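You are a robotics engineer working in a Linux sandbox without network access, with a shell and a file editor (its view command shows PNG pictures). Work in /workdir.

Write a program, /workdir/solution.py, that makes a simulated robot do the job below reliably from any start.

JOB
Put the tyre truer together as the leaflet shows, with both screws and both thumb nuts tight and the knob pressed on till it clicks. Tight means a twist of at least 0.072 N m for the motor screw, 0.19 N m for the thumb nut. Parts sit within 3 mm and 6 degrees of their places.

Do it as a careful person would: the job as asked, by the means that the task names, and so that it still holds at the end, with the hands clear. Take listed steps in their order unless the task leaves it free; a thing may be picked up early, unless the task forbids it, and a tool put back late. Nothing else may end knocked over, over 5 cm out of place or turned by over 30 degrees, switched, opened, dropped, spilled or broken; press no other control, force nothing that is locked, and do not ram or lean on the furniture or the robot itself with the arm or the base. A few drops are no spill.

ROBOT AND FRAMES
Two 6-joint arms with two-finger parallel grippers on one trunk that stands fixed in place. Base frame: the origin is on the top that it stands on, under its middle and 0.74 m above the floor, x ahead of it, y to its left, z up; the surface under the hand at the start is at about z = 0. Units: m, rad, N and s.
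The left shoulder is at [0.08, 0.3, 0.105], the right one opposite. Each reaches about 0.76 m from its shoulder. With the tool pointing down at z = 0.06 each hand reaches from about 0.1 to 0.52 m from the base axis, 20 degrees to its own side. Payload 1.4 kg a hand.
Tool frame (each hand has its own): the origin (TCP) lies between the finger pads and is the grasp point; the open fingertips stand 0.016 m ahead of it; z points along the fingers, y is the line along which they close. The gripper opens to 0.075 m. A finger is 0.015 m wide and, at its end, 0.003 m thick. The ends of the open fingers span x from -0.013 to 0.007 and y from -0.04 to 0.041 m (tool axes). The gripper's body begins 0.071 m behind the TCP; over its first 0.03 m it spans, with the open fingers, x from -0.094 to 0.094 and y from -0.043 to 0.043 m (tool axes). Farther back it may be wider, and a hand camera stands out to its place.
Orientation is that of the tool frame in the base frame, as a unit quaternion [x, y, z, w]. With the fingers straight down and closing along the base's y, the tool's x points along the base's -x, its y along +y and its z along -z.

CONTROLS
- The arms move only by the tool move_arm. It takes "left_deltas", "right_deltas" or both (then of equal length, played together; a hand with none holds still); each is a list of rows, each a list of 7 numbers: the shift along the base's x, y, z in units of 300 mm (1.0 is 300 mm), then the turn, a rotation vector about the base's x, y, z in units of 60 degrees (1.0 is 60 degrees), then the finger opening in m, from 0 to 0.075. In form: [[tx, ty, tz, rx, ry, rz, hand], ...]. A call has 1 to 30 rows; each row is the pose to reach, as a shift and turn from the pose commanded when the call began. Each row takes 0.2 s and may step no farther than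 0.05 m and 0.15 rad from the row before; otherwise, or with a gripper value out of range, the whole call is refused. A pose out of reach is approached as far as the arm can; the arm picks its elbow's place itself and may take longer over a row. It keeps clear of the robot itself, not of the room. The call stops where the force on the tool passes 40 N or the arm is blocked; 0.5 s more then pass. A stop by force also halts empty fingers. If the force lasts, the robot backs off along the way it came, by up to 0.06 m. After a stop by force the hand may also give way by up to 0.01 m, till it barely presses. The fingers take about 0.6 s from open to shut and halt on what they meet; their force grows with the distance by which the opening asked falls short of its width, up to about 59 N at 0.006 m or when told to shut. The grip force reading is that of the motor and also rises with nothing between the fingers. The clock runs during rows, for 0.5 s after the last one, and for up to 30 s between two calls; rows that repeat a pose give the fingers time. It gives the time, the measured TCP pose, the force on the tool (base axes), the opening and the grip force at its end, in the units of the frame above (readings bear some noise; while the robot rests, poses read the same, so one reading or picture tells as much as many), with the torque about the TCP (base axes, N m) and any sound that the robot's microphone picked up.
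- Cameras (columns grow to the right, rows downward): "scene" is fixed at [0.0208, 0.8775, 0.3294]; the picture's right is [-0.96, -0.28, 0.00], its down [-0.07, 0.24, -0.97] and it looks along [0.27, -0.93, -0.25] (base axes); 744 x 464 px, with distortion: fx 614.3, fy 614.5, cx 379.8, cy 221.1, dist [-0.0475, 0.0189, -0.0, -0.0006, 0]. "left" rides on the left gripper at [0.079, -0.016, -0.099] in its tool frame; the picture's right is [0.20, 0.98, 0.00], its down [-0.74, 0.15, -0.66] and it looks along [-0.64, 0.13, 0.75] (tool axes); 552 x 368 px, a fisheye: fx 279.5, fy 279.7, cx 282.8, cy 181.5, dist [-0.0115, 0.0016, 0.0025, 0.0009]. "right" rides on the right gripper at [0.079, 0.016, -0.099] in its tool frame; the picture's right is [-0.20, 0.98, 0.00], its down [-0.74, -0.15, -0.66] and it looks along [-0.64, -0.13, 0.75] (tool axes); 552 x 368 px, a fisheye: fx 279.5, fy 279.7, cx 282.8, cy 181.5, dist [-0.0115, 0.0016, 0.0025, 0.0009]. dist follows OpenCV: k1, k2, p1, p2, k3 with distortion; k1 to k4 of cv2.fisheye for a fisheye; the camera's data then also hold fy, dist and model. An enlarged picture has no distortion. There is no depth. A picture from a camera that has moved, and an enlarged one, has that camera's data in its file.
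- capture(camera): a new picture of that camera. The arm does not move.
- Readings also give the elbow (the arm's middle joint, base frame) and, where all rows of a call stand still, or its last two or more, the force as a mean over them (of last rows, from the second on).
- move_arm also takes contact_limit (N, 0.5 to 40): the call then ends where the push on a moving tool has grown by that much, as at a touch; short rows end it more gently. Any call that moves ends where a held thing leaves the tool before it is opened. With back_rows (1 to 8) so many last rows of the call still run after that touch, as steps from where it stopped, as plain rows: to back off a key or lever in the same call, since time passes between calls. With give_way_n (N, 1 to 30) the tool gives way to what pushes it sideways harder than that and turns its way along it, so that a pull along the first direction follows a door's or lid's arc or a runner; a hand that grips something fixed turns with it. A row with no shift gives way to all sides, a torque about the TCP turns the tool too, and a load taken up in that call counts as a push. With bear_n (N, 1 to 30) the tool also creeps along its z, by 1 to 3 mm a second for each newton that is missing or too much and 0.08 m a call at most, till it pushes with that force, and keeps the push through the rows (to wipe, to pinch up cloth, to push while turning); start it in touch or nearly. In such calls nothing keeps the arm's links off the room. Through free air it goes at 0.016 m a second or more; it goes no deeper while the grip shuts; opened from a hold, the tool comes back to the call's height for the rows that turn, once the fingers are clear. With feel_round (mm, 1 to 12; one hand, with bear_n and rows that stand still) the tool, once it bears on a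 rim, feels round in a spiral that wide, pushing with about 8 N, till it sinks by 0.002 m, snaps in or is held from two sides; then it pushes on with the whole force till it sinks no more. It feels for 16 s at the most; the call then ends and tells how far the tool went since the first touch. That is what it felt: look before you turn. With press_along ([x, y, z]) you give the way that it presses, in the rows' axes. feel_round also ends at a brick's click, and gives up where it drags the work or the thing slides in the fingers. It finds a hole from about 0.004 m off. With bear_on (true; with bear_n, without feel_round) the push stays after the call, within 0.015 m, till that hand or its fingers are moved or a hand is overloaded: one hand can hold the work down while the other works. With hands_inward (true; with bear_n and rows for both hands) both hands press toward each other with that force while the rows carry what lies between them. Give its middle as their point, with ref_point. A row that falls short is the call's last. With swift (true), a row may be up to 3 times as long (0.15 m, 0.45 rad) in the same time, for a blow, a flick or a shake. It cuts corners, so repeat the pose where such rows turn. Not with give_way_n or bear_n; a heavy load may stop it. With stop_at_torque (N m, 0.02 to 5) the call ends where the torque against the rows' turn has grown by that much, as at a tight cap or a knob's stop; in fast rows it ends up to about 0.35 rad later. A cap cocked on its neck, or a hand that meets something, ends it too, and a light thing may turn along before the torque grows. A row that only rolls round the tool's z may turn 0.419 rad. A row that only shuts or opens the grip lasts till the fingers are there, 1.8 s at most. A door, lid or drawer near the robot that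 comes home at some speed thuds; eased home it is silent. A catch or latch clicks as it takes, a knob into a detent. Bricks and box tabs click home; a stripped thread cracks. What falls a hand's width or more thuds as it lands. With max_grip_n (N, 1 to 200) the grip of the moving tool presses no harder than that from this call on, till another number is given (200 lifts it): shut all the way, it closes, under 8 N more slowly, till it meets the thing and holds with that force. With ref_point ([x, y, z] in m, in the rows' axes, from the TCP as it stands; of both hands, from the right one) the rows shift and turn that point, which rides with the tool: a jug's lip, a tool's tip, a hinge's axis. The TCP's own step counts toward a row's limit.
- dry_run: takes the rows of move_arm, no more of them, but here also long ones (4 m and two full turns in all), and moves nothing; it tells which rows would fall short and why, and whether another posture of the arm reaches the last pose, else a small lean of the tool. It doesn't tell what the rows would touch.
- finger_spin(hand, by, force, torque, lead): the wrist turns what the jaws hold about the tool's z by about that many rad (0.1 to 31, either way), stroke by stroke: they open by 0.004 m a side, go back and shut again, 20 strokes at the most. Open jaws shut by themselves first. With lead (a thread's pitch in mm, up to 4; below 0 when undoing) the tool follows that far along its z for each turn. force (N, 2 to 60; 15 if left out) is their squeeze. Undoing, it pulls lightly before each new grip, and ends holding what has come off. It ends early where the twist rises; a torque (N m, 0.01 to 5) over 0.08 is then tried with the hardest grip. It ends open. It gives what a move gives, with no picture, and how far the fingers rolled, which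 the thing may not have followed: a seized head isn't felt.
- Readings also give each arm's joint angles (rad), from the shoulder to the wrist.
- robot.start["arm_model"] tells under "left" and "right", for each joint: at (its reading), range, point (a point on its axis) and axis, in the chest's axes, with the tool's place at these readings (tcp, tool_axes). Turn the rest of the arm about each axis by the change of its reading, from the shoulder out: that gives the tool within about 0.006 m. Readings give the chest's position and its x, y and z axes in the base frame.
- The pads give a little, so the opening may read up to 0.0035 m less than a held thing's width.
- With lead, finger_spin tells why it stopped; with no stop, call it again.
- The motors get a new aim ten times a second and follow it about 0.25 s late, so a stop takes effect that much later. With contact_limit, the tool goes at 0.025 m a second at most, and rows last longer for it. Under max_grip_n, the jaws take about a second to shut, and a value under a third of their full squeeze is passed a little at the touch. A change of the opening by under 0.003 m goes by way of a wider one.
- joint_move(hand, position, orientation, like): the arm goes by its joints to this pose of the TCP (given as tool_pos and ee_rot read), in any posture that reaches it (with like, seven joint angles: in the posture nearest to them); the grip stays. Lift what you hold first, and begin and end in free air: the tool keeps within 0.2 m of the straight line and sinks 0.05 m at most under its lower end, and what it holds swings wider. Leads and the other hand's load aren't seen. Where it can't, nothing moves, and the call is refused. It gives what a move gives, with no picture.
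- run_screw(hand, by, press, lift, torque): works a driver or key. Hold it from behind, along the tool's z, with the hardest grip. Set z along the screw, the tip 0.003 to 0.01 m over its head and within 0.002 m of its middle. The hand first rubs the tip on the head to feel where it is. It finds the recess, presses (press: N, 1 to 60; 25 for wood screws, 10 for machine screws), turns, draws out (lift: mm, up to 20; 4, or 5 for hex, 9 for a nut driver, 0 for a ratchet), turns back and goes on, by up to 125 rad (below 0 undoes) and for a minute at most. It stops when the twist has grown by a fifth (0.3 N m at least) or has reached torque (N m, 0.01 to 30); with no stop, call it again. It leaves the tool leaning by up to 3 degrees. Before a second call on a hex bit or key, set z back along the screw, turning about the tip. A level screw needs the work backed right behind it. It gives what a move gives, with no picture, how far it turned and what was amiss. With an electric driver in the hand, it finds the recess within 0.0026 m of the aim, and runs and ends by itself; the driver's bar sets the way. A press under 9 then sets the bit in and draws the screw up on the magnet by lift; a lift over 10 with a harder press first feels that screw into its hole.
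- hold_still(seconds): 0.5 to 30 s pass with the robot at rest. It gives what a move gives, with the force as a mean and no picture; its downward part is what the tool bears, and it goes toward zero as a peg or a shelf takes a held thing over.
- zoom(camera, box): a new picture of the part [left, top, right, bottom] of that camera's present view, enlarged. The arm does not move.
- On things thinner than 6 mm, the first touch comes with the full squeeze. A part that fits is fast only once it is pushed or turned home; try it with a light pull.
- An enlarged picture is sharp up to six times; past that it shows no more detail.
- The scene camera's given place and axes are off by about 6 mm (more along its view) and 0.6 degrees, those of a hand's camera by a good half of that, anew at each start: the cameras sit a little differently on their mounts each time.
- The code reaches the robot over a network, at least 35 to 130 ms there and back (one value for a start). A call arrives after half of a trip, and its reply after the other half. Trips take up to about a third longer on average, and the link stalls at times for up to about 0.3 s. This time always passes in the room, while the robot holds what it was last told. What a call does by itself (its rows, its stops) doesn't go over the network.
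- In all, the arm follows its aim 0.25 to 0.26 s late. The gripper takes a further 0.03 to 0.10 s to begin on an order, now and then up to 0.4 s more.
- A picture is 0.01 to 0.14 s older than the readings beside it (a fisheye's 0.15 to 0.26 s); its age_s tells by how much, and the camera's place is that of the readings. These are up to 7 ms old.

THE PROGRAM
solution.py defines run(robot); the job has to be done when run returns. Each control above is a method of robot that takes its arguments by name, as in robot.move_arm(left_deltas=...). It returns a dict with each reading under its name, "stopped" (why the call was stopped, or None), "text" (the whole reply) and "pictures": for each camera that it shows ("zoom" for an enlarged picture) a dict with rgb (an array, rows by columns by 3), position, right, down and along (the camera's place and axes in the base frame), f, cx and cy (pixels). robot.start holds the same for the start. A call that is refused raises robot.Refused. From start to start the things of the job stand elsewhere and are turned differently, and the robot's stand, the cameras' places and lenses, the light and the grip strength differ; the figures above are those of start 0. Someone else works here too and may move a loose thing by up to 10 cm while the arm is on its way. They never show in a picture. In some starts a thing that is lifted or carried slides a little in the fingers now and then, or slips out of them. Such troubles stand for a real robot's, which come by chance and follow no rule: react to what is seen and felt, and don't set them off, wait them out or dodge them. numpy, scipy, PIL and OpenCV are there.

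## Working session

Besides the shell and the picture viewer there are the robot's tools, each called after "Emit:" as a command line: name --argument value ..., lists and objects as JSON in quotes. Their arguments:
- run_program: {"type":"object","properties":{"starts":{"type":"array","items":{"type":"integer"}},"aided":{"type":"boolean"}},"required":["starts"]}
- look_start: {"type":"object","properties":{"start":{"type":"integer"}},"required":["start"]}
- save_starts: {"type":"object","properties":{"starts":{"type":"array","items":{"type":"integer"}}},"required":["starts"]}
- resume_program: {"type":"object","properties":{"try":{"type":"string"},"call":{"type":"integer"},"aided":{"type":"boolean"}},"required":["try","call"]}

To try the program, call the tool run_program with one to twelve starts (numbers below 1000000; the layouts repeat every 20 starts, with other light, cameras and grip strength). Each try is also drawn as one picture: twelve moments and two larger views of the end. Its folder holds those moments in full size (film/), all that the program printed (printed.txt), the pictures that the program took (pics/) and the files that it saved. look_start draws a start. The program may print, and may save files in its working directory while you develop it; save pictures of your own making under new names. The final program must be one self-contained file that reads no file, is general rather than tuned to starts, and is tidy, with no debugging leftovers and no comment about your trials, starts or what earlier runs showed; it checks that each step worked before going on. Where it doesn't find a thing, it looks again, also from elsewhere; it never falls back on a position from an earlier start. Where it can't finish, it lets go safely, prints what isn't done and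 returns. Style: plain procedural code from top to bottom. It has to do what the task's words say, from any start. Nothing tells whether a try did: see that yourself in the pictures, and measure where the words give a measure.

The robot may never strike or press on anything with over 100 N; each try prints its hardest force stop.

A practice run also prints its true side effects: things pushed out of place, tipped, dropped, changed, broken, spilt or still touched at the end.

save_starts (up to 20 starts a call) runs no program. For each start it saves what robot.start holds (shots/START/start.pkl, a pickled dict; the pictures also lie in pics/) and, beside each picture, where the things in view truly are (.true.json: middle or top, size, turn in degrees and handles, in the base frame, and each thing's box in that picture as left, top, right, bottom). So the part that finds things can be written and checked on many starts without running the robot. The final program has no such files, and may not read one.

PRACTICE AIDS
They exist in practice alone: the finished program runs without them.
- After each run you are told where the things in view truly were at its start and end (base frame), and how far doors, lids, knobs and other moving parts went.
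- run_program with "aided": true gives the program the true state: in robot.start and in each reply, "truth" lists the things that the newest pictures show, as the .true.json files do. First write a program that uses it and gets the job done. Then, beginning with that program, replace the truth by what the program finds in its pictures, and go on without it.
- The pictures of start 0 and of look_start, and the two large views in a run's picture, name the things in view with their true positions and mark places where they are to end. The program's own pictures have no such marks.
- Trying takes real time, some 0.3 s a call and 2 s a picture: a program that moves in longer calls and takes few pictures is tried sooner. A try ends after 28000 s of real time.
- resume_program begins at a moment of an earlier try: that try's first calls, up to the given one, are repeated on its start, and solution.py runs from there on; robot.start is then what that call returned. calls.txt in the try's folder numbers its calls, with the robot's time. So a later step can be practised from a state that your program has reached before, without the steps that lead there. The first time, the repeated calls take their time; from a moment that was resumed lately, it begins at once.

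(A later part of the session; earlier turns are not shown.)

```bash
cd /workdir && cat mod/a_geom.py mod/b_see.py mod/c_arm.py
```

```text
import cv2
import numpy as np
from scipy.spatial import ConvexHull
from scipy.spatial.transform import Rotation

# ---------------------------------------------------------------- poses and arm kinematics

SIDE = {'left': 1.0, 'right': -1.0}
JOINT_LOW = np.array([-2.5, -1.53, -1.15, -3.107, -1.53, -2.059])
JOINT_HIGH = np.array([2.5, 2.05, 1.479, -0.035, 1.53, 2.059])
FLIP = np.diag([-1.0, 1.0, -1.0])
UP = np.array([0.0, 0.0, 1.0])
MM = 0.001
MAT_Z = 0.006


def rx(a):
    c, s = np.cos(a), np.sin(a)
    return np.array([[1, 0, 0], [0, c, -s], [0, s, c]])


def ry(a):
    c, s = np.cos(a), np.sin(a)
    return np.array([[c, 0, s], [0, 1, 0], [-s, 0, c]])


def rz(a):
    c, s = np.cos(a), np.sin(a)
    return np.array([[c, -s, 0], [s, c, 0], [0, 0, 1]])


def turn(v):
    return cv2.Rodrigues(np.array(v, float))[0]


def rotvec(R):
    return Rotation.from_matrix(R).as_rotvec()


def pose(R=np.eye(3), p=(0, 0, 0)):
    T = np.eye(4)
    T[:3, :3], T[:3, 3] = R, p
    return T


def inv(T):
    return pose(T[:3, :3].T, -T[:3, :3].T @ T[:3, 3])


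def apply(T, P):
    return np.asarray(P) @ T[:3, :3].T + T[:3, 3]


def shifted(T, v):
    return pose(T[:3, :3], T[:3, 3] + v)


def nudge(T, d):
    """T shifted by d[:3] and turned by d[3:] about its own origin, in the outer axes."""
    return pose(turn(d[3:]) @ T[:3, :3], T[:3, 3] + d[:3])


def offset(A, B):
    """The nudge that takes B to A."""
    return np.r_[A[:3, 3] - B[:3, 3], rotvec(A[:3, :3] @ B[:3, :3].T)]


def swung(T, centre, v):
    """T turned by the rotation vector v about a point."""
    R = turn(v)
    return pose(R, centre - R @ centre) @ T


def heading(T):
    return np.arctan2(T[1, 0], T[0, 0])


def tilt(T):
    return np.arccos(np.clip(T[2, 2], -1, 1))


def norm(v):
    return np.linalg.norm(v, axis=-1)


def shoulder(hand):
    return np.array([0.06, 0.3 * SIDE[hand], 0.105])


def chain(hand, a):
    """Tool pose, joint points and joint axes at the joint angles a."""
    R0, p0 = rz(a[0]), shoulder(hand)
    R1, p1 = R0 @ ry(a[1]), p0 + R0[:, 0] * 0.02
    R2, p2 = R1 @ ry(a[2]), p1 + R1[:, 2] * 0.264
    R3, p3 = R2 @ ry(a[3]), p2 + R2 @ [0.245, 0, 0.06]
    R5, p4 = R3 @ rx(a[4]) @ rz(a[5]), p3 - R3[:, 2] * 0.074
    T = pose(R5 @ FLIP, p4 + R5 @ [-0.044, 0, -0.1665])
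    return T, np.array([p0, p1, p2, p3, p4, p4]), np.array([R0[:, 2], R0[:, 1], R0[:, 1], R0[:, 1], R3[:, 0], R5[:, 2]])


def fk(hand, a):
    return chain(hand, a)[0]


def ik(hand, T):
    """Joint angles for a tool pose, or None beyond the arm's length."""
    R5 = T[:3, :3] @ FLIP
    w = T[:3, 3] - R5 @ [-0.044, 0, -0.1665] - shoulder(hand)
    a0 = np.arctan2(w[1], w[0])
    M = rz(-a0) @ R5
    pitch = np.arctan2(M[0, 2], M[2, 2])
    r, z = np.hypot(w[0], w[1]) - 0.02 + 0.074 * np.sin(pitch), w[2] + 0.074 * np.cos(pitch)
    upper, fore = 0.264, np.hypot(0.245, 0.06)
    c = (r * r + z * z - upper ** 2 - fore ** 2) / (2 * upper * fore)
    if abs(c) > 1:
        return None
    a1 = np.arctan2(r, z) - np.arctan2(fore * np.sqrt(1 - c * c), upper + fore * c)
    a2 = np.arccos(c) - np.arctan2(0.245, 0.06)
    return np.array([a0, a1, a2, pitch - a1 - a2, -np.arcsin(np.clip(M[1, 2], -1, 1)), np.arctan2(M[1, 0], M[1, 1])])


def hand_pose(p, yaw=0.0, lean=0.0, toward=0.0):
    """Fingers down at p, then tipped by lean so that they point along the bearing toward."""
    return pose(rz(toward) @ ry(-lean) @ rz(yaw - toward) @ FLIP, p)


def bearing(hand, p):
    d = p[:2] - shoulder(hand)[:2]
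    return np.arctan2(d[1], d[0])


# ---------------------------------------------------------------- pictures and the mat's grid

GRID = 0.05

link, arms, mat, world = {}, {}, {}, {}


def project(pic, P):
    """Pixels of points given in the camera's axes."""
    return P[..., :2] / np.maximum(P[..., 2:], MM) * pic['f'] + [pic['cx'], pic['cy']]


def tool_of(pic):
    return pic['T'] @ inv(arms[pic['hand']]['mount'])


def sample(img, uv):
    m = uv.reshape(uv.shape[0], -1, 2).astype(np.float32)
    return cv2.remap(img, m[..., 0], m[..., 1], cv2.INTER_LINEAR).reshape(uv.shape[:-1] + img.shape[2:])


def inside(pic, uv, margin=3):
    return ((uv > margin) & (uv < np.array(pic['rgb'].shape[1::-1]) - 1 - margin)).all(-1)


def mat_mask(pic):
    f = cv2.GaussianBlur(pic['rgb'].astype(np.float32), (0, 0), 1.0) + 8
    green = np.minimum(np.log(f[..., 1] / f[..., 0]) - 0.12, np.log(f[..., 1] / f[..., 2]))
    return ((green > 0.03) & (f[..., 1] > 38)).astype(np.uint8)


def top_view(pic, img, T, corner, size, res, z=MAT_Z):
    """The picture as seen from above on the plane at z; rows run along x, columns along y."""
    K = np.array([[pic['f'], 0, pic['cx']], [0, pic['f'], pic['cy']], [0, 0, 1]])
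    H = K @ (inv(T) @ np.array([[0, res, corner[0]], [res, 0, corner[1]], [0, 0, z], [0, 0, 1]]))[:3]
    out = cv2.warpPerspective(img, H, (size[1], size[0]), flags=cv2.INTER_LINEAR | cv2.WARP_INVERSE_MAP)
    out[H[2, 0] * np.arange(size[1]) + H[2, 1] * np.arange(size[0])[:, None] + H[2, 2] < 0.01] = 0
    return out


def grid_points(pic, T):
    """Points on the mat's heavy lines: rays in camera axes, the axis across each line, strength."""
    n, corner = 520, T[:2, 3] - 0.26
    light = top_view(pic, np.log(pic['rgb'][..., :2].astype(np.float32).mean(2) + 10), T, corner, (n, n), MM)
    clear = cv2.erode(top_view(pic, mat_mask(pic), T, corner, (n, n), MM), np.ones((9, 9), np.uint8), borderValue=0) > 0
    rays, axes, power = [], [], []
    for axis, (img, ok) in enumerate([(light, clear), (light.T.copy(), clear.T)]):
        s = cv2.GaussianBlur(img, (9, 7), sigmaX=3, sigmaY=0.7)
        ridge = np.minimum(s - np.roll(s, 3, 0), s - np.roll(s, -3, 0))
        before, after = np.roll(s, 1, 0), np.roll(s, -1, 0)
        peak = ok & (s > before) & (s >= after) & (ridge > 0.012) & (np.arange(n) % 3 == 0)
        i, j = np.nonzero(peak & (ridge >= cv2.dilate(ridge * ok, np.ones((27, 1), np.uint8))))
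        fine = i + 0.5 * (before - after)[i, j] / (before + after - 2 * s)[i, j]
        xy = np.c_[fine, j] if axis == 0 else np.c_[j, fine]
        rays.append(apply(inv(T), np.c_[xy * MM + corner, np.full(len(i), MAT_Z)]))
        axes.append(np.full(len(i), axis))
        power.append(np.minimum(ridge[i, j], 0.08))
    return np.vstack(rays), np.concatenate(axes), np.concatenate(power)


def fit_grid(pic, T, origin):
    """Camera pose near T that puts the heavy lines on the grid through origin, and its information matrix."""
    prior, total = np.diag(np.repeat([0.012 ** -2, 0.06 ** -2], 3)), np.zeros(6)
    coarse = [(8, 0.12), (8, 0.14), (6, 0.17), (5, 0.2), (4, 0.3), (3, 0.3), (2, 0.3), (1, 0.3)]
    fine = [(2, 0.3), (1, 0.3), (0.7, 0.3), (0.5, 0.3), (0.5, 0.3)]
    for stages in (coarse, fine):
        rays, axis, power = grid_points(pic, T)
        if len(rays) < 60:
            return None
        k = np.arange(len(axis))
        for tolerance, radius in stages:
            v = rays @ T[:3, :3].T
            v *= ((MAT_Z - T[2, 3]) / v[:, 2])[:, None]
            flat = norm(v[:, :2])
            w = power / 0.05 * np.exp(-(flat / max(radius, np.percentile(flat, 30))) ** 4)
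            across = (v + T[:3, 3])[k, axis] - origin[axis]
            if not total.any():
                wave = w * np.exp(2j * np.pi * across / GRID)
                phase = np.array([np.angle(wave[axis == a].sum()) for a in (0, 1)]) / (2 * np.pi) * GRID
                T, across = shifted(T, np.r_[-phase, 0]), across - phase[axis]
            error = (across + GRID / 2) % GRID - GRID / 2
            n = np.eye(3)[axis]
            n[:, 2] = -v[k, axis] / v[:, 2]
            J = np.c_[n, np.cross(v, n)]
            sigma = 0.006 * norm(v) * norm(n) * (1 + tolerance / 2)
            w = w / (1 + (error / (tolerance * MM)) ** 2) ** 2 / sigma ** 2
            H = J.T @ (J * w[:, None])
            step = -np.linalg.solve(H + prior, J.T @ (w * error) + prior @ total)
            T, total = nudge(T, step), total + step
    good = np.abs(error) < MM
    if min((good & (axis == a)).sum() for a in (0, 1)) < 40 or power[good].sum() < 0.6 * power.sum():
        return None
    return T, H


# ---------------------------------------------------------------- solids and their outlines (sizes in mm)

def box(x0, x1, y0, y1, z0, z1, look=''):
    return dict(kind='box', lo=np.array([x0, y0, z0]) * MM, hi=np.array([x1, y1, z1]) * MM, look=look)


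def rod(axis, at, a0, a1, r0, r1=None, look=''):
    """A cylinder or cone along one of the axes."""
    return dict(kind='rod', axis=axis, c=np.insert(np.array(at, float), axis, 0) * MM, a=(a0 * MM, a1 * MM),
                r=(r0 * MM, (r0 if r1 is None else r1) * MM), look=look)


def hole(at, z, r):
    return dict(kind='hole', c=np.array([*at, z]) * MM, r=r * MM, look='')


def line(a, b):
    return dict(kind='line', a=np.array(a) * MM, b=np.array(b) * MM, look='')


def hull(points):
    """A convex solid whose outline is not used."""
    points = np.array(points) * MM
    return dict(kind='hull', points=points, planes=np.unique(ConvexHull(points).equations.round(6), axis=0), look='')


def moved(model, T):
    """Boxes, rods and holes at an upright pose that is turned by whole quarters."""
    out = []
    for solid in map(dict, model):
        if solid['kind'] == 'box':
            solid['lo'], solid['hi'] = np.sort(apply(T, [solid['lo'], solid['hi']]), 0)
        else:
            solid['c'] = apply(T, solid['c'])
        if solid['kind'] == 'rod':
            way = T[:3, solid['axis']]
            k = solid['axis'] = int(np.abs(way).argmax())
            solid['a'], solid['r'] = zip(*sorted(zip(np.array(solid['a']) * way[k] + solid['c'][k], solid['r'])))
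            solid['c'][k] = 0
        out.append(solid)
    return out


def corners(solid):
    """Points that span a solid."""
    if solid['kind'] == 'box':
        return np.where(np.indices((2, 2, 2)).reshape(3, -1).T, solid['hi'], solid['lo'])
    if solid['kind'] == 'rod':
        E, k, t = np.eye(3), solid['axis'], np.arange(16)[:, None] * np.pi / 8
        ring = np.cos(t) * E[(k + 1) % 3] + np.sin(t) * E[(k + 2) % 3]
        return np.vstack([solid['c'] + a * E[k] + r * ring for a, r in zip(solid['a'], solid['r'])])
    return solid.get('points', np.zeros((0, 3)))


def span(model):
    return np.vstack([corners(solid) for solid in model])


def distance(solid, P):
    """How far points lie outside a solid."""
    if solid['kind'] == 'box':
        d = np.maximum(solid['lo'] - P, P - solid['hi'])
    elif solid['kind'] == 'rod':
        k = solid['axis']
        d = np.c_[norm(np.delete(P - solid['c'], k, 1)) - max(solid['r']),
                  np.maximum(solid['a'][0] - P[:, k], P[:, k] - solid['a'][1])]
    elif solid['kind'] == 'hull':
        return (P @ solid['planes'][:, :3].T + solid['planes'][:, 3]).max(1)
    else:
        return np.full(len(P), np.inf)
    return norm(np.maximum(d, 0)) + np.minimum(d.max(1), 0)


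def paint(img, pic, model, O, value, grow=0.0):
    """Fill in where the picture shows a model."""
    for solid in model:
        P = apply(inv(pic['T']) @ O, corners(solid))
        P = P[P[:, 2] > 0.005]
        if len(P) > 2:
            rim = cv2.convexHull(np.clip(project(pic, P), -9999, 9999).round().astype(np.int32))
            cv2.fillConvexPoly(img, rim, value)
            cv2.polylines(img, [rim], True, value, int(np.clip(2 * grow * pic['f'] / P[:, 2].mean(), 1, 99)))


def spaced(length, gap, least=1):
    n = max(least, int(length / gap + 0.4137))
    return (np.arange(n)[:, None] + 0.5) / n


def outline(solid, eye, gap):
    """Points and tangents of those edges of a solid that face the eye."""
    E, points, tangents = np.eye(3), [np.zeros((0, 3))], [np.zeros((0, 3))]

    def segment(a, b):
        u = spaced(norm(b - a), gap)
        points.append(a + u * (b - a))
        tangents.append(np.tile((b - a) / norm(b - a), (len(u), 1)))

    def circle(centre, axis, r, facing):
        t = 2 * np.pi * spaced(2 * np.pi * r, gap, 16)
        n = np.cos(t) * E[(axis + 1) % 3] + np.sin(t) * E[(axis + 2) % 3]
        n = n[facing(centre + r * n, n)]
        points.append(centre + r * n)
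        tangents.append(np.cross(E[axis], n))

    if solid['kind'] == 'line':
        segment(solid['a'], solid['b'])
    elif solid['kind'] == 'hole' and eye[2] > solid['c'][2]:
        circle(solid['c'], 2, solid['r'], lambda p, n: np.ones(len(p), bool))
    elif solid['kind'] == 'box':
        ends, front = np.array([solid['lo'], solid['hi']]), np.array([eye < solid['lo'], eye > solid['hi']])
        for k in range(3):
            i, j = (k + 1) % 3, (k + 2) % 3
            for si, sj in ((0, 0), (0, 1), (1, 0), (1, 1)):
                if front[si, i] or front[sj, j]:
                    corner = ends[si, i] * E[i] + ends[sj, j] * E[j]
                    segment(corner + ends[0, k] * E[k], corner + ends[1, k] * E[k])
    elif solid['kind'] == 'rod':
        k, (a0, a1), (r0, r1) = solid['axis'], solid['a'], solid['r']
        slope, foot, head = (r0 - r1) / (a1 - a0), solid['c'] + a0 * E[k], solid['c'] + a1 * E[k]
        for centre, r, cap in ((foot, r0, eye[k] < a0), (head, r1, eye[k] > a1)):
            circle(centre, k, r, lambda p, n: cap | (((eye - p) * (n + slope * E[k])).sum(1) > 0))
        v, i, j = eye - foot, (k + 1) % 3, (k + 2) % 3
        c = (r0 - slope * v[k]) / max(np.hypot(v[i], v[j]), 1e-6)
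        for t in np.arctan2(v[j], v[i]) + np.arccos(c) * np.array([-1, 1]) if abs(c) < 0.95 else ():
            n = np.cos(t) * E[i] + np.sin(t) * E[j]
            segment(foot + r0 * n, head + r1 * n)
    return np.vstack(points), np.vstack(tangents)


def entry(solid, eye, D, grow=0.0):
    """Where the rays eye + t D first enter a solid; inf for those that miss it."""
    with np.errstate(divide='ignore', invalid='ignore'):
        if solid['kind'] == 'box':
            a, b = (solid['lo'] - grow - eye) / D, (solid['hi'] + grow - eye) / D
            t0, t1 = np.minimum(a, b).max(1), np.maximum(a, b).min(1)
        elif solid['kind'] == 'rod':
            k = solid['axis']
            o, d = np.delete(eye - solid['c'], k), np.delete(D, k, 1)
            A, B = (d * d).sum(1), d @ o
            root = np.sqrt(B * B - A * (o @ o - (min(solid['r']) + grow) ** 2))
            a, b = (solid['a'][0] - grow - eye[k]) / D[:, k], (solid['a'][1] + grow - eye[k]) / D[:, k]
            t0, t1 = np.maximum((-B - root) / A, np.minimum(a, b)), np.minimum((-B + root) / A, np.maximum(a, b))
        elif solid['kind'] == 'hull':
            rate = D @ solid['planes'][:, :3].T
            t = (grow - solid['planes'] @ np.r_[eye, 1]) / rate
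            t0, t1 = np.where(rate < 0, t, -np.inf).max(1), np.where(rate > 0, t, np.inf).min(1)
        else:
            return np.full(len(D), np.inf)
        return np.where((t0 < t1) & (t0 > 0), t0, np.inf)


def hidden(model, O, eye, P, grow):
    """Which of the points P the model at the pose O hides from the eye."""
    eye, P = apply(inv(O), eye), apply(inv(O), P)
    out = np.zeros(len(P), bool)
    for solid in model:
        out |= entry(solid, eye, P - eye, grow) < 1
    return out


def seen_edges(pic, model, O, others, gap):
    """Points and tangents, in the model's axes, of the edges that the picture shows."""
    eye = pic['T'][:3, 3]
    parts = [outline(s, apply(inv(O), eye), gap) for s in model if s['look'] != 'vague']
    P, tangent = np.vstack([q[0] for q in parts]), np.vstack([q[1] for q in parts])
    ok = inside(pic, project(pic, apply(inv(pic['T']) @ O, P)), 6)
    P, tangent = P[ok], tangent[ok]
    ok = ~hidden(model, O, eye, apply(O, P), -0.2 * MM)
    for other, at in [*others, (pic['fingers'], tool_of(pic))]:
        ok &= ~hidden(other, at, eye, apply(O, P), 0.4 * MM)
    return P[ok], tangent[ok]


def image_normals(pic, P, tangent):
    uv = project(pic, P)
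    t = project(pic, P + 1e-4 * tangent) - uv
    return uv, np.stack([-t[..., 1], t[..., 0]], -1) / (norm(t)[..., None] + 1e-12)


def tone(pic):
    if 'tone' not in pic:
        pic['tone'] = cv2.GaussianBlur(np.sqrt(pic['rgb'].astype(np.float32) / 255), (0, 0), 0.7)
    return pic['tone']


def find_edges(pic, uv, normal, reach):
    """Offset along its normal, in pixels, and strength of the likeliest edge near each point."""
    s = np.arange(-reach - 1.5, reach + 1.75, 0.5)
    along = np.c_[-normal[:, 1], normal[:, 0]]
    spots = (uv[:, None, None] + s[:, None, None] * normal[:, None, None]
             + np.array([-2.0, 0, 2.0])[:, None] * along[:, None, None])
    profile = sample(tone(pic), spots).mean(2)
    step, s = norm(profile[:, 4:] - profile[:, :-4]), s[2:-2]
    peak = np.zeros_like(step, bool)
    peak[:, 1:-1] = (step[:, 1:-1] > step[:, :-2]) & (step[:, 1:-1] >= step[:, 2:])
    score = np.where(peak, np.sqrt(step) * np.exp(-0.5 * (s / (0.7 * reach)) ** 2), 0)
    j, k = np.clip(score.argmax(1), 1, len(s) - 2), np.arange(len(uv))
    a, b, c = step[k, j - 1], step[k, j], step[k, j + 1]
    return s[j] + 0.25 * np.clip((a - c) / np.minimum(a + c - 2 * b, -1e-6), -2, 2), np.where(score.max(1) > 0, b, 0)


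def fit_edges(pics, model, O, spread, reaches=(2, 1.4, 1, 0.7, 0.5, 0.4), others=(), gap=MM, anchor=None):
    """Pose of a model near O from its edges, and the share of them that the pictures bear out.

    spread: how far (m, rad; outer axes) the pose may be from the anchor. reaches: search widths in mm.
    """
    anchor = O if anchor is None else anchor
    prior, share = np.diag(np.maximum(spread, 1e-7) ** -2.0), 0.0
    for stage, reach in enumerate(reaches):
        if stage % 3 == 0:
            edges = [seen_edges(pic, model, O, others, gap) for pic in pics]
        H, g, found = prior.copy(), -prior @ offset(O, anchor), []
        for pic, (P, tangent) in zip(pics, edges):
            if len(P) < 4:
                continue
            M = inv(pic['T']) @ O
            Q = apply(M, P)
            uv, normal = image_normals(pic, Q, tangent @ M[:3, :3].T)
            scale = pic['f'] / np.median(Q[:, 2])
            width = max(reach * MM * scale, 2.0)
            error, strength = find_edges(pic, uv, normal, width)
            push = np.c_[normal, -(normal * Q[:, :2]).sum(1) / Q[:, 2]] * (pic['f'] / Q[:, 2:]) @ pic['T'][:3, :3].T
            J = np.c_[push, np.cross(P @ O[:3, :3].T, push)]
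            w = np.clip((strength - 0.02) / 0.1, 0, 1) / (1 + (error / (0.35 * width)) ** 2) ** 2
            w /= 1 + (0.25 * MM * scale) ** 2
            H, g = H + J.T @ (J * w[:, None]), g + J.T @ (w * error)
            found.append((strength > 0.03) & (np.abs(error) < max(0.25 * MM * scale, 1.0)))
        if not found:
            return O, 0.0
        O, share = nudge(O, np.linalg.solve(H, g)), np.concatenate(found).mean()
    return O, share


def search_edges(pics, model, poses, others=(), gap=MM, blur=0.4):
    """Of many poses close together, the one whose outline lies best on the pictures' edges."""
    stack, score = np.array(poses), np.zeros(len(poses))
    middle = poses[np.argmin(norm(stack[:, :3, 3] - stack[:, :3, 3].mean(0)))]
    for pic in pics:
        P, tangent = seen_edges(pic, model, middle, others, gap)
        if len(P) < 4:
            continue
        M = inv(pic['T']) @ middle
        normal = image_normals(pic, apply(M, P), tangent @ M[:3, :3].T)[1]
        width = max(blur * MM * pic['f'] / np.median(apply(M, P)[:, 2]), 1.0)
        img = cv2.GaussianBlur(tone(pic), (0, 0), 0.6 * width)
        M = inv(pic['T']) @ stack
        uv = project(pic, P @ M[:, :3, :3].transpose(0, 2, 1) + M[:, None, :3, 3])
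        contrast = norm(sample(img, uv + width * normal) - sample(img, uv - width * normal))
        score += (np.sqrt(np.minimum(contrast, 0.3)) * inside(pic, uv, width + 1)).sum(1)
    return poses[int(score.argmax())]


# ---------------------------------------------------------------- the arms and where they truly are

OPEN = 0.075
FISHEYE_SIZE = (552, 368)
# Errors of one arm: joint offsets, joint sag per N m, shift and turn of its foot, shift and turn of its tool.
ARM_SPREAD = np.r_[[0.03] * 6, 0.004, 0.008, 0.02, 0.02, [0.003] * 3, [0.004] * 3, [0.002] * 3, [0.008] * 3]
MAT_SPREAD = np.array([0.025, 0.025, 0.03])
FIX_NOISE = np.diag(np.repeat([0.6 * MM, 0.002], 3) ** 2)
TIP_LINES = [((5.25, -0.05, 15.5), (-5.67, -0.2, 14.85)), ((-5.67, -0.2, 14.85), (-27.1, 0.35, -9)),
             ((6, 2.92, 14), (6, 7.09, -9)), ((5.25, 1.35, 16.5), (5.25, 2.55, 16.4))]
FINGER = [(16.5, -6, 5.5, 2.6), (-9, -27, 8, 7.1), (-50, -80, 9, 24)]


class Trouble(Exception):
    """A step that cannot be done as things stand."""


def connect(robot):
    link.update(robot=robot, reply=robot.start)
    mat.update(origin=None, errors=np.zeros(2 * len(ARM_SPREAD) + 3), fixes=[],
               doubt=np.diag(np.r_[ARM_SPREAD, ARM_SPREAD, MAT_SPREAD] ** 2))
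    for hand in SIDE:
        pic = robot.start['pictures'][hand]
        u, _, v = np.linalg.svd(np.array([pic['right'], pic['down'], pic['along']]).T)
        arms[hand] = dict(aim=read_pose(hand), jaws=OPEN, lens=(pic['f'], pic['cx'], pic['cy']), trim=np.zeros(6),
                          mount=inv(read_pose(hand)) @ pose(u @ v, pic['position']), fixed_at=np.zeros(6),
                          lead=np.zeros(6), side=1, load=None, parked=False)


def reading(hand, name):
    return np.array(link['reply'][hand + '_' + name])


def read_pose(hand):
    return pose(Rotation.from_quat(reading(hand, 'ee_rot')).as_matrix(), reading(hand, 'tool_pos'))


def gravity_load(hand, a):
    """Torques that the arm's weight puts on the four joints that sag."""
    T, at, axis = chain(hand, a)
    masses = [(1.5, (at[1] + at[2]) / 2), (1.0, (at[2] + at[3]) / 2), (0.4, at[3]), (1.0, 0.6 * at[4] + 0.4 * T[:3, 3])]
    return np.array([sum(9.8 * m * (axis[j, 1] * (p - at[j])[0] - axis[j, 0] * (p - at[j])[1]) for m, p in masses[j - 1:])
                     for j in (1, 2, 3, 4)])


def arm_errors(hand):
    """One arm's share of the estimated errors: its joints', the pose of its foot and that of its tool."""
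    e, m = mat['errors'][(hand == 'right') * len(ARM_SPREAD):], mat['errors'][-3:]
    foot = pose(rz(m[2]), [m[0], m[1], 0]) @ shifted(swung(np.eye(4), shoulder(hand), e[13:16]), e[10:13])
    return e[:6], e[6:10], foot, nudge(np.eye(4), e[16:22])


def true_pose(hand, a):
    """Where the tool is at the read angles a, and how that pose depends on the errors."""
    (bias, sag, foot, tool), load = arm_errors(hand), gravity_load(hand, a)
    T, at, axis = chain(hand, a + bias + np.r_[0, sag * load, 0])
    T, at, axis = foot @ T @ tool, apply(foot, at), axis @ foot[:3, :3].T
    joints = np.vstack([np.cross(axis, T[:3, 3] - at).T, axis.T])
    whole = np.eye(6)
    whole[:3, 3:] = np.cross(np.eye(3), T[:3, 3] - shoulder(hand)).T
    J, first = np.zeros((6, len(mat['errors']))), (hand == 'right') * len(ARM_SPREAD)
    J[:, first:first + len(ARM_SPREAD)] = np.c_[joints, joints[:, 1:5] * load, whole, np.kron(np.eye(2), T[:3, :3])]
    J[:, -3:] = np.c_[np.eye(6)[:, :2], np.r_[np.cross(UP, T[:3, 3]), UP]]
    return T, J


def angles_for(hand, T):
    """Read joint angles at which the tool truly has the pose T, or None."""
    bias, sag, foot, tool = arm_errors(hand)
    a = ik(hand, inv(foot) @ T @ inv(tool))
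    return None if a is None else a - bias - np.r_[0, sag * gravity_load(hand, a - bias), 0]


def spare(hand, T):
    """How far the joint nearest to its limit is from it at the pose T."""
    a = angles_for(hand, T)
    return -1.0 if a is None else np.minimum(a - JOINT_LOW, JOINT_HIGH - a).min()


def read_angles(hand):
    a = ik(hand, read_pose(hand))
    if a is None:
        q, s = reading(hand, 'joint angles'), SIDE[hand]
        a = np.array([-s * q[0], q[1], q[3] - np.pi / 2, q[4] - np.pi / 2, s * (q[5] - np.pi / 2), s * q[6]])
    return a


def tool_pose(hand):
    """Best estimate of the tool's true pose; near the last fix, that fix decides."""
    a, arm = read_angles(hand), arms[hand]
    near = np.exp(-(norm(a - arm['fixed_at']) / 0.4) ** 2)
    return nudge(true_pose(hand, a)[0], near * arm['trim'])


CELLS = [GRID * np.array([i, j, 0, 0, 0, 0]) for i in (0, -1, 1) for j in (0, -1, 1)]


def solve_errors():
    """Fit the arms' errors to all fixes."""
    A = np.diag(np.r_[ARM_SPREAD, ARM_SPREAD, MAT_SPREAD] ** -2)
    g = -A @ mat['errors']
    for taken in mat['fixes']:
        expected, J = true_pose(taken['hand'], taken['angles'])
        r = offset(taken['camera'] @ inv(arms[taken['hand']]['mount']), expected)
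        A, g = A + J.T @ taken['weight'] @ J, g + r @ taken['weight'] @ J
    mat['doubt'] = np.linalg.inv(A)
    mat['errors'] = mat['errors'] + mat['doubt'] @ g


def learn(hand, T, H):
    """Take in a measured tool pose, whose place is known only to whole cells of the grid."""
    a, noise = read_angles(hand), np.linalg.inv(H) + FIX_NOISE
    expected, J = true_pose(hand, a)
    r = offset(T, expected) + np.array(CELLS)
    misfit = (r @ np.linalg.inv(J @ mat['doubt'] @ J.T + noise) * r).sum(1)
    if misfit.min() > 300:
        return False
    T = nudge(T, CELLS[misfit.argmin()])
    if all(taken['hand'] != hand or norm(taken['angles'] - a) > 0.2 for taken in mat['fixes']):
        mat['fixes'].append(dict(hand=hand, angles=a, camera=T @ arms[hand]['mount'], weight=np.linalg.inv(noise)))
        solve_errors()
        solve_errors()
    residue = offset(T, true_pose(hand, a)[0])
    arms[hand].update(trim=np.linalg.solve(H + np.linalg.inv(4 * FIX_NOISE), H @ residue), fixed_at=a)
    return True


def finger_solids(gap):
    return [hull([(x, s * (y + gap / MM / 2), z) for z, x0, x1, thick in FINGER[i:i + 2] for x in (x0, x1) for y in (0, thick)])
            for s in (-1, 1) for i in (0, 1)]


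def place_picture(pic, hand):
    mount = arms[hand]['mount']
    pic.update(hand=hand, T=tool_pose(hand) @ mount, fingers=finger_solids(max(reading(hand, 'finger_gap'), 0) + MM))
    return pic


def zoom(hand, centre, half):
    """An enlarged picture; centre and half width are slopes from the camera's axis."""
    f, cx, cy = arms[hand]['lens']
    rim = np.array(centre) + half * np.array([[-1, 0], [1, 0], [0, -1], [0, 1]])
    r = np.maximum(norm(rim), 1e-6)[:, None]
    px = rim / r * np.arctan(r) * f + [cx, cy]
    size = FISHEYE_SIZE
    low, high = np.clip(px.min(0), 0, np.array(size) - 40), np.clip(px.max(0), 40, size)
    reply = link['robot'].zoom(camera=hand, box=[float(v) for v in (*low, *high)])
    return place_picture(dict(reply['pictures']['zoom']), hand)


def look_at(hand, p, radius):
    c = apply(inv(tool_pose(hand) @ arms[hand]['mount']), p)
    return zoom(hand, c[:2] / c[2], max(radius / c[2], 0.165))


def fix(hand):
    """A wide picture, with the camera's pose measured on the mat's grid where enough of that shows."""
    pic = zoom(hand, (0, -0.05), 0.8)
    found = fit_grid(pic, pic['T'], np.zeros(2) if mat['origin'] is None else mat['origin'])
    pic['fixed'] = False
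    if found:
        T, H = found
        if mat['origin'] is None:
            mat['origin'] = pic['T'][:2, 3] - T[:2, 3]
            T = shifted(T, np.r_[mat['origin'], 0])
        tool, lever = T @ inv(arms[hand]['mount']), np.eye(6)
        lever[:3, 3:] = np.cross(np.eye(3), T[:3, 3] - tool[:3, 3]).T
        pic['fixed'] = learn(hand, tool, lever.T @ H @ lever + np.eye(6))
    return place_picture(pic, hand)


def fingertip_offset(hand):
    """How far the open fingertips are, in the hand's own picture, from where its mount puts them."""
    mount = arms[hand]['mount']
    tip = apply(inv(mount), [0, 0, 0.008])
    pic = dict(zoom(hand, tip[:2] / tip[2], 0.42), T=mount, fingers=[])
    model = [line(*[(x, s * (y + OPEN / MM / 2), z) for x, y, z in ends]) for s in (-1, 1) for ends in TIP_LINES]
    steps = np.arange(-10.5, 10.6, 0.75) * MM
    tries = [pose(p=mount[:3, :3] @ [x, y, z]) for x in steps for y in steps for z in steps[::2]]
    O = search_edges([pic], model, tries)
    O, share = fit_edges([pic], model, O, [0.005] * 3 + [0] * 3, (0.8, 0.6, 0.4, 0.3), gap=0.5 * MM)
    return O[:3, 3], share


def play(hand, aims, jaws=None, **options):
    """Run through commanded poses, one a row; False if that was cut short."""
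    arm = arms[hand]
    arm.update(jaws=arm['jaws'] if jaws is None else float(np.clip(jaws, 0, OPEN)), parked=False)
    for first in range(0, len(aims), 30):
        part = aims[first:first + 30]
        rows = [[*map(float, offset(T, arm['aim']) / np.repeat([0.3, np.pi / 3], 3)), arm['jaws']] for T in part]
        reply = link['robot'].move_arm(**{hand + '_deltas': rows}, **options)
        link['reply'], arm['aim'] = reply, part[-1]
        if reply.get('heard'): say('HEARD', reply['heard'])  # dev
        if reply['stopped'] or any('out of reach' in key for key in reply):
            say('CUT', reply['stopped'], {k: v for k, v in reply.items() if 'reach' in k}, 'aim', ik(hand, part[-1]), 'read', read_angles(hand))  # dev
            arm['aim'] = read_pose(hand)
            return False
    return True


def between(A, B, step=0.045, angle=0.14):
    """Poses after A, up to B, along a straight line."""
    d = offset(B, A)
    n = int(max(norm(d[:3]) / step, norm(d[3:]) / angle)) + 1
    return [nudge(A, d * i / n) for i in range(1, n + 1)]


def glide(hand, stops, jaws=None, step=0.045, **options):
    """Run in straight lines through commanded poses."""
    starts = [arms[hand]['aim'], *stops]
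    return play(hand, [T for A, B in zip(starts, stops) for T in between(A, B, step)], jaws, **options)


def command(hand, T):
    """The command that stands for a true pose, with the lead that the arm has been found to need here."""
    a = angles_for(hand, T)
    if a is None:
        raise Trouble('a pose is out of reach')
    return nudge(fk(hand, a), arms[hand]['lead'])


def set_jaws(hand, jaws, rows=3, **options):
    play(hand, [arms[hand]['aim']] * rows, jaws, **options)
    return float(reading(hand, 'finger_gap'))
```

```bash
cd /workdir && cat mod/d_parts.py mod/e_find.py
```

```text
# ---------------------------------------------------------------- the kit (mm; each part stands on z = 0)

def mirrored(make):
    return [solid for s in (-1, 1) for solid in make(s)]


def dowel(at):
    return [rod(2, at, 16, 25, 2.5, look='metal'), rod(2, at, 25, 27, 2.5, 1.3, 'metal')]


def post(s):
    y = sorted((21 * s, 31 * s))
    return [box(-18.8, 6, *y, 16, 39.7, 'red'), box(-18.8, -13.3, *y, 39.7, 46, 'red'), box(-8.5, 6, *y, 39.7, 46, 'red'),
            rod(2, (-1, 26 * s), 46, 73.2, 2.5, look='metal'), rod(2, (-1, 26 * s), 73.2, 74, 2.5, 2.15, 'metal')]


def wheel(s):
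    return [rod(0, (0, 15.8), *sorted((31.5 * s, 36 * s)), 4.3, look='metal'),
            rod(0, (0, 15.8), *sorted((36 * s, 47 * s)), 11.3, look='dark')]


MODEL = {
    'bed': [box(-66, 66, -82, 82, 0, 16, 'metal'), box(20, 59, 36, 78, 16, 35.5, 'dark'),
            rod(2, (39, 57), 35.5, 44, 3, look='metal'), rod(2, (39, 57), 44, 46, 3, 1.8, 'metal'),
            hole((52, -18), 16, 2.3), hole((52, -58), 16, 2.3), *mirrored(post),
            *dowel((20, -62)), *dowel((52, -38)), *dowel((-36, 38)), *dowel((-36, -38))],
    'knob': [rod(2, (0, 0), 0, 16, 11, look='metal')],
    'motor': [box(-32, 32, -41.3, 8, 0, 4.5, 'red'), *[hole(at, 4.5, 2.7) for at in ((-20, 0), (0, 0), (20, 0), (24, -32))],
              box(-28, 6, -37.5, -20.5, 4.5, 17.6, 'red'), rod(0, (-29, 26), -41.3, -34.8, 17.6, look='metal'),
              rod(0, (-29, 26), -30, -22, 14.1, look='metal'), rod(0, (-29, 26), -22, -2, 14.2, look='yellow'),
              rod(0, (-29, 26), -2, 6, 14.1, look='metal'), rod(0, (-29, 26), 6, 12, 13.4, look='dark')],
    'screw': [rod(2, (0, 0), 0, 1, 1.5, 2.5, 'vague'), rod(2, (0, 0), 1, 10.8, 2.55, look='metal'),
              rod(2, (0, 0), 10.8, 13.8, 4.5, look='metal'), rod(2, (0, 0), 13.8, 15, 4.5, 3.63, 'metal'), hole((0, 0), 15, 2.88)],
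    'spindle': [rod(0, (0, 15.8), -3.2, 3.2, 15.8, look='metal'), rod(0, (0, 15.8), -31.5, 31.5, 2, look='metal'),
                *mirrored(wheel)],
    'clamp': [box(-35, 35, -12.5, 12.5, 12.1, 18.7, 'red'), box(-32, -20, -12, 12, 0, 12.1, 'red'),
              box(20, 32, -12, 12, 0, 12.1, 'red'), hole((-26, 5.5), 18.7, 2.8), hole((26, 5.5), 18.7, 2.8)],
    'nut': [rod(2, (0, 0), 0, 4, 6, look='vague'), rod(2, (0, 0), 4, 14.2, 12.3, look='brass'), hole((0, 0), 14.2, 2.5)],
    'block': [box(-54, 54, -9.4, 9.4, 0, 37.5, 'dark'), box(-54, -30, -0.4, 13.7, 12, 38.3, 'orange'),
              box(30, 54, -0.4, 13.7, 12, 38.3, 'orange')],
}
BOARD = np.array([0.165, 0.43])
# On and behind the board: the screwdriver in its stand, two holders and the leaflet.
FIXTURES = [box(-2.5, 42.5, 267.5, 312.5, 0, 33), rod(2, (19, 294), 33, 97, 20), box(-82, -58, 121, 189, 0, 5),
            box(67, 83, -221, -213, 0, 24), box(67, 83, -177, -169, 0, 24),
            hull([(x, y, z) for y in (-250, 250) for x, z in ((170, -6), (363, 260), (400, -6))])]
# The robot's own feet and mast, in the base frame.
FEET = [rod(2, (30, 0), 0, 70, 52), rod(2, (30, 0), 70, 500, 25), *mirrored(lambda s: [
    box(20, 100, 300 * s - 102, 300 * s + 102, 0, 8), rod(2, (60, 300 * s), 0, 150, 45)])]


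def on_bed(x, y, z, degrees=-90):
    return pose(rz(np.radians(degrees)), np.array([x, y, z]) * MM)


# The leaflet's steps: each part with its seat on the bed.
STEPS = [('knob', on_bed(39, 57, 36.2)), ('motor', on_bed(52, -38, 16)), ('screw', on_bed(52, -18, 10)),
         ('screw', on_bed(52, -58, 10)), ('spindle', on_bed(-10.9, 0, 25.9)), ('clamp', on_bed(-6.5, 0, 46)),
         ('nut', on_bed(-1, 26, 64.7)), ('nut', on_bed(-1, -26, 64.7)), ('block', on_bed(-36, 0, 16))]


# ---------------------------------------------------------------- finding the parts

# Log of red over green, of blue over green and of brightness, each against the mat's; then their spreads.
LOOKS = {'mat': (0.02, 0.01, -0.05, 0.09, 0.05, 0.45), 'wood': (0.69, -0.05, 0.05, 0.055, 0.05, 0.4),
         'metal': (0.48, 0.19, 0.15, 0.08, 0.07, 0.45), 'dark': (0.44, 0.21, -0.95, 0.14, 0.08, 0.4),
         'brass': (0.6, -0.27, -0.05, 0.07, 0.08, 0.6), 'yellow': (0.65, -0.65, 0.25, 0.08, 0.15, 0.4),
         'orange': (0.88, -0.29, -0.1, 0.06, 0.07, 0.4), 'red': (1.55, 0.1, -0.9, 0.25, 0.12, 0.7)}
SHADES = [*LOOKS, 'other', 'covered']
ALIKE = [{'metal', 'dark'}, {'brass', 'yellow'}, {'brass', 'metal'}]
BODY = [box(-94, 9, -62, 62, -108, -55), box(-94, -25, -50, 50, -170, -108)]


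def credit(expected, seen):
    """What a pixel says for a spot of a part; 'mat' stands for the ground round it."""
    if seen in ('mat', 'wood'):
        return 1.0 if expected == 'mat' else -1.0
    return 0.0 if seen == 'covered' else 1.0 if seen == expected else 0.3 if {seen, expected} in ALIKE else -0.3


CREDIT = np.array([[credit(expected, seen) for seen in SHADES] for expected in SHADES], np.float32)


def own_hand(pic):
    """Where the picture shows its own gripper."""
    img = np.zeros(pic['rgb'].shape[:2], np.uint8)
    paint(img, pic, pic['fingers'] + BODY, tool_of(pic), 1, 0.003)
    return img > 0


def shades(pic):
    """Each pixel's place in SHADES."""
    if 'shades' not in pic:
        f, covered = np.log(cv2.GaussianBlur(pic['rgb'].astype(np.float32), (0, 0), 0.6) + 6), own_hand(pic)
        green = (mat_mask(pic) > 0) & ~covered
        if green.sum() > 3000 or 'green' not in arms[pic['hand']]:
            arms[pic['hand']]['green'] = np.median(f[green | ~green.any()][::7], 0)
        f -= arms[pic['hand']]['green']
        channels, least = (f[..., 0] - f[..., 1], f[..., 2] - f[..., 1], f[..., 1]), np.full(covered.shape, 14, np.float32)
        pic['shades'] = np.full(covered.shape, SHADES.index('other'), np.uint8)
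        for i, look in enumerate(LOOKS.values()):
            d = sum(((c - mean) / spread) ** 2 for c, mean, spread in zip(channels, look[:3], look[3:]))
            pic['shades'][d < least], least = i, np.minimum(d, least)
        covered[[0, -1]] = covered[:, [0, -1]] = True
        pic['shades'][covered] = SHADES.index('covered')
    return pic['shades']


def board_centre(pics):
    """The crossing of the grid about which the board's outline holds the most mat."""
    corner, size = np.array([-0.1, -0.85]), (90, 170)
    votes = sum(top_view(p, ((mat_mask(p) - 0.3) * ~own_hand(p)).astype(np.float32), p['T'], corner, size, 0.01) for p in pics)
    spots = corner + 0.01 * np.stack(np.indices(size), -1)
    centres = mat['origin'] + GRID * np.array([(i, j) for i in range(3, 12) for j in range(-6, 7)])
    return max(centres, key=lambda c: np.clip(votes, -0.5, 1)[(np.abs(spots - c) < BOARD - 0.005).all(-1)].sum())


def off_board(P):
    return (np.abs(P[..., :2] - world['board'][:2, 3]) - BOARD).max(-1)


def ground(P):
    return MAT_Z if world['board'] is None else np.where(off_board(P) < 0, MAT_Z, 0.0)


def assembly():
    return MODEL['bed'] + [solid for kind, at in world['fitted'] for solid in moved(MODEL[kind], at)]


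def model_of(kind):
    return assembly() if kind == 'bed' else MODEL[kind]


def scene(without=None):
    """Everything that is known to stand about, as models with their poses."""
    m = mat['errors'][-3:]
    fixed = [(FEET, pose(rz(m[2]), [m[0], m[1], 0])), (FIXTURES, world['board']), (assembly(), world['bed'])]
    loose = [(MODEL[part['kind']], part['pose']) for part in world['loose'] if part is not without]
    return [(model, O) for model, O in fixed + loose if O is not None]


def standing(model, R):
    """The model turned by R, with its middle over the origin and its lowest point at z = 0."""
    P = span(model) @ R.T
    return pose(R, -np.r_[(P.min(0) + P.max(0))[:2] / 2, P[:, 2].min()])


def template(model, rest):
    """Spots on the top of a resting model and round it, the look of each, and their spacing."""
    P = apply(rest, span(model))
    cell = np.sqrt(np.prod(np.ptp(P[:, :2], axis=0)) / 110)
    half = (P[:, :2].max(0) / cell).astype(int) + 4
    spots = (np.stack(np.indices(2 * half + 1), -1) - half).reshape(-1, 2) * cell
    eye = np.array([0, 0, 3.0])
    D = np.c_[spots, np.zeros(len(spots))] - eye
    depth = np.array([entry(s, apply(inv(rest), eye), D @ rest[:3, :3], -0.3 * MM) for s in model])
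    hit = np.isfinite(depth.min(0))
    top = eye + D[hit] * depth.min(0)[hit, None]
    looks = [model[i]['look'] for i in depth.argmin(0)[hit]]
    apart = norm(spots[:, None] - top[:, :2])
    ring = np.nonzero(np.abs(apart.min(1) - 1.5 * MM - 1.5 * cell) < 0.5 * cell)[0]
    P = np.vstack([top, np.c_[spots[ring], top[apart[ring].argmin(1), 2]]])
    return P, np.array([SHADES.index(look if look in LOOKS else 'other') for look in looks + ['mat'] * len(ring)]), cell


def view_weight(pic, P):
    """How well the picture shows these places from above."""
    v = pic['T'][:3, 3] - P
    steep = v[..., 2] / norm(v)
    shown = inside(pic, project(pic, apply(inv(pic['T']), P)), 0) & (steep > 0.45)
    return shown * steep ** 3 * np.minimum(pic['f'] / norm(v) / 1200, 2)


def agreement(views, P, table, R, places):
    """Mean credit of the spots P, turned by R, at each of many places."""
    total, seen = np.zeros(len(places)), np.full(len(places), 0.05 * len(P))
    for pic, shade in views:
        w = view_weight(pic, places)
        k = np.nonzero(w)[0]
        if len(k):
            C = inv(pic['T']).astype(np.float32)
            Q = apply(C, places[k]).astype(np.float32)[:, None] + (P @ (C[:3, :3] @ R).T).astype(np.float32)
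            scale = np.float32(pic['f']) / np.maximum(Q[..., 2], np.float32(MM))
            u, v = [np.clip(Q[..., i] * scale + np.float32(c + 0.5), 0, shade.shape[1 - i] - 1).astype(np.int32)
                    for i, c in enumerate((pic['cx'], pic['cy']))]
            found = shade[v, u]
            total[k] += w[k] * table[np.arange(len(P)), found].sum(1)
            shown = (found != SHADES.index('covered')).mean(1)
            seen[k] += w[k] * len(P) * np.sqrt(shown)
    return total / seen


def uncovered(pics, others):
    """The pictures' shades, without the things that are known already."""
    views = [(pic, shades(pic).copy()) for pic in pics]
    for pic, shade in views:
        for model, O in others:
            paint(shade, pic, model, O, SHADES.index('covered'), 0.002)
    return views


def lattice(low, high, step):
    return np.stack(np.meshgrid(*[np.arange(a, b + 1e-9, step) for a, b in zip(low, high)]), -1).reshape(-1, 2)


def guesses(model, rest, views, low, high, count):
    """The likeliest poses of a model that rests in this way within an area."""
    P, looks, cell = template(model, rest)
    table, step = CREDIT[looks], max(cell, 0.002)
    is_round = all(s['kind'] == 'hole' or (s['kind'] == 'rod' and s['axis'] == 2) for s in model) and abs(rest[2, 2]) > 0.9
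    places = lattice(low, high, step)
    places = np.c_[places, ground(places)]
    middle = P[norm(P[:, :2]).argmin()][None]
    places = places[agreement(views, middle, np.where(CREDIT[:1] > 0, -1, CREDIT[:1] < 0), np.eye(3), places) > 0.2]
    yaws = np.zeros(1) if is_round else np.arange(30) * np.pi / 15
    if not len(places):
        return []
    score, found = np.array([agreement(views, P[::2], table[::2], rz(yaw), places) for yaw in yaws]), []
    while len(found) < count and score.max() > 0.05:
        i, k = np.unravel_index(score.argmax(), score.shape)
        score[np.ix_(np.cos(yaws - yaws[i]) > 0.5, norm(places - places[k]) < 4 * step)] = -1
        near = lattice(places[k, :2] - step, places[k, :2] + step, step / 3)
        near, turns = np.c_[near, ground(near)], yaws[i] + (yaws[:1] if is_round else np.linspace(-0.15, 0.15, 7))
        fine = np.array([agreement(views, P, table, rz(yaw), near) for yaw in turns])
        i, k = np.unravel_index(fine.argmax(), fine.shape)
        found.append((fine.max(), pose(rz(turns[i]), near[k]) @ rest))
    return found


def shell(model, gap=0.003):
    """Points all over a model's surface."""
    P = []
    for solid in [s for s in model if s['kind'] in ('box', 'rod')]:
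        C = corners(solid)
        if solid['kind'] == 'box':
            steps = [np.linspace(a, b, int((b - a) / gap) + 2) for a, b in zip(solid['lo'], solid['hi'])]
            Q = np.stack(np.meshgrid(*steps), -1).reshape(-1, 3)
            P.append(Q[distance(solid, Q) > -1e-6])
        else:
            P += [C[:16] + u * (C[16:] - C[:16]) for u in np.linspace(0, 1, int(np.ptp(solid['a']) / gap) + 2)]
            P += [(end + end.mean(0)) / 2 for end in (C[:16], C[16:])]
    return np.vstack(P)


def grounded(model, O):
    """The pose moved up or down until the model touches the ground."""
    P = apply(O, shell(model))
    return shifted(O, UP * (ground(P) - P[:, 2]).max())


def obstacles(others):
    """The solids of these things, and the bounds of each in the outer axes."""
    solids = [(solid, inv(O), apply(O, corners(solid))) for model, O in others for solid in model if len(corners(solid))]
    return [s[:2] for s in solids], np.array([s[2].min(0) for s in solids]), np.array([s[2].max(0) for s in solids])


def room(P, near, most=0.02):
    """The least distance from the points to the obstacles, where that is under most."""
    solids, low, high = near
    apart = np.maximum(low - P.max(0), P.min(0) - high).max(1)
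    for i in np.argsort(apart):
        if apart[i] < most:
            most = min(most, distance(solids[i][0], apply(solids[i][1], P)).min())
    return most


def lies_flat(kind, O, others):
    """Whether nothing can be holding the part aslant: no board's edge and no other thing."""
    P = apply(O, shell(model_of(kind)))
    edge = off_board(P)
    return kind != 'spindle' and (edge.max() < -0.002 or edge.min() > 0.002) and room(P, obstacles(others)) > 0.003


def best_views(pics, p, count):
    """Copies of the pictures that show a place best."""
    def worth(pic):
        u, v = np.clip(project(pic, apply(inv(pic['T']), p)), 0, np.array(pic['rgb'].shape[1::-1]) - 1).astype(int)
        return view_weight(pic, p) * (shades(pic)[v, u] != SHADES.index('covered'))
    return [dict(pic) for pic in sorted(pics, key=worth)[::-1][:count] if worth(pic) > 0]


def refit(kind, pics, O, others, either_way=True):
    """A lying part's pose from its edges, and the share of them that fit."""
    model = model_of(kind)
    gap = np.ptp(span(model), axis=0).max() / 40
    reaches, spread = np.geomspace(1.5 + 2.5 * gap / MM, 0.5, 15 if gap > MM else 6), [0.004, 0.004, 0, 0, 0, 0.15]
    if gap < MM:
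        O = search_edges(pics, model, [shifted(O, [*d, 0]) for d in lattice([-0.004] * 2, [0.004] * 2, 0.0004)], others, gap, 0.3)
        reaches, spread[5] = reaches[2:], spread[5] * (abs(O[2, 2]) < 0.7)
    starts = [O, swung(O, apply(O, span(model).mean(0)), UP * np.pi)][:1 + (kind == 'clamp' and either_way)]
    if not lies_flat(kind, O, others):
        spread, middle = [0.004, 0.004, 0.002, 0.1, 0.1, spread[5]], apply(O, span(model).mean(0))
        leans = np.arange(0, 0.75 if gap < MM else 0.3, 0.14) if abs(off_board(middle)) < 20 * gap and tilt(O) < 0.03 else [0]
        starts = [grounded(model, swung(T, middle, [0, -a, 0])) if a else T for T in starts for a in leans]
    return max((fit_edges(pics, model, T, spread, reaches, others, gap) for T in starts), key=lambda fit: fit[1])


def find(kind, pics, low, high, others, rests=(np.eye(3),)):
    """The pose of a part within an area, and how sure that is."""
    model, views, best = model_of(kind), uncovered(pics, others), (None, 0.0)
    found = sorted([g for R in rests for g in guesses(model, standing(model, R), views, low, high, 3)], key=lambda g: -g[0])
    for score, O in [g for g in found[:4] if g[0] > found[0][0] - 0.15]:
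        O, share = refit(kind, best_views(pics, apply(O, span(model).mean(0)), 4), O, others)
        if room(apply(O, shell(model)), obstacles(others)) > -0.003:
            best = max(best, (O, (score + share) / 2), key=lambda b: b[1])
            DBG.append((kind, score, share))  # dev
    return best
DBG = []  # dev
```

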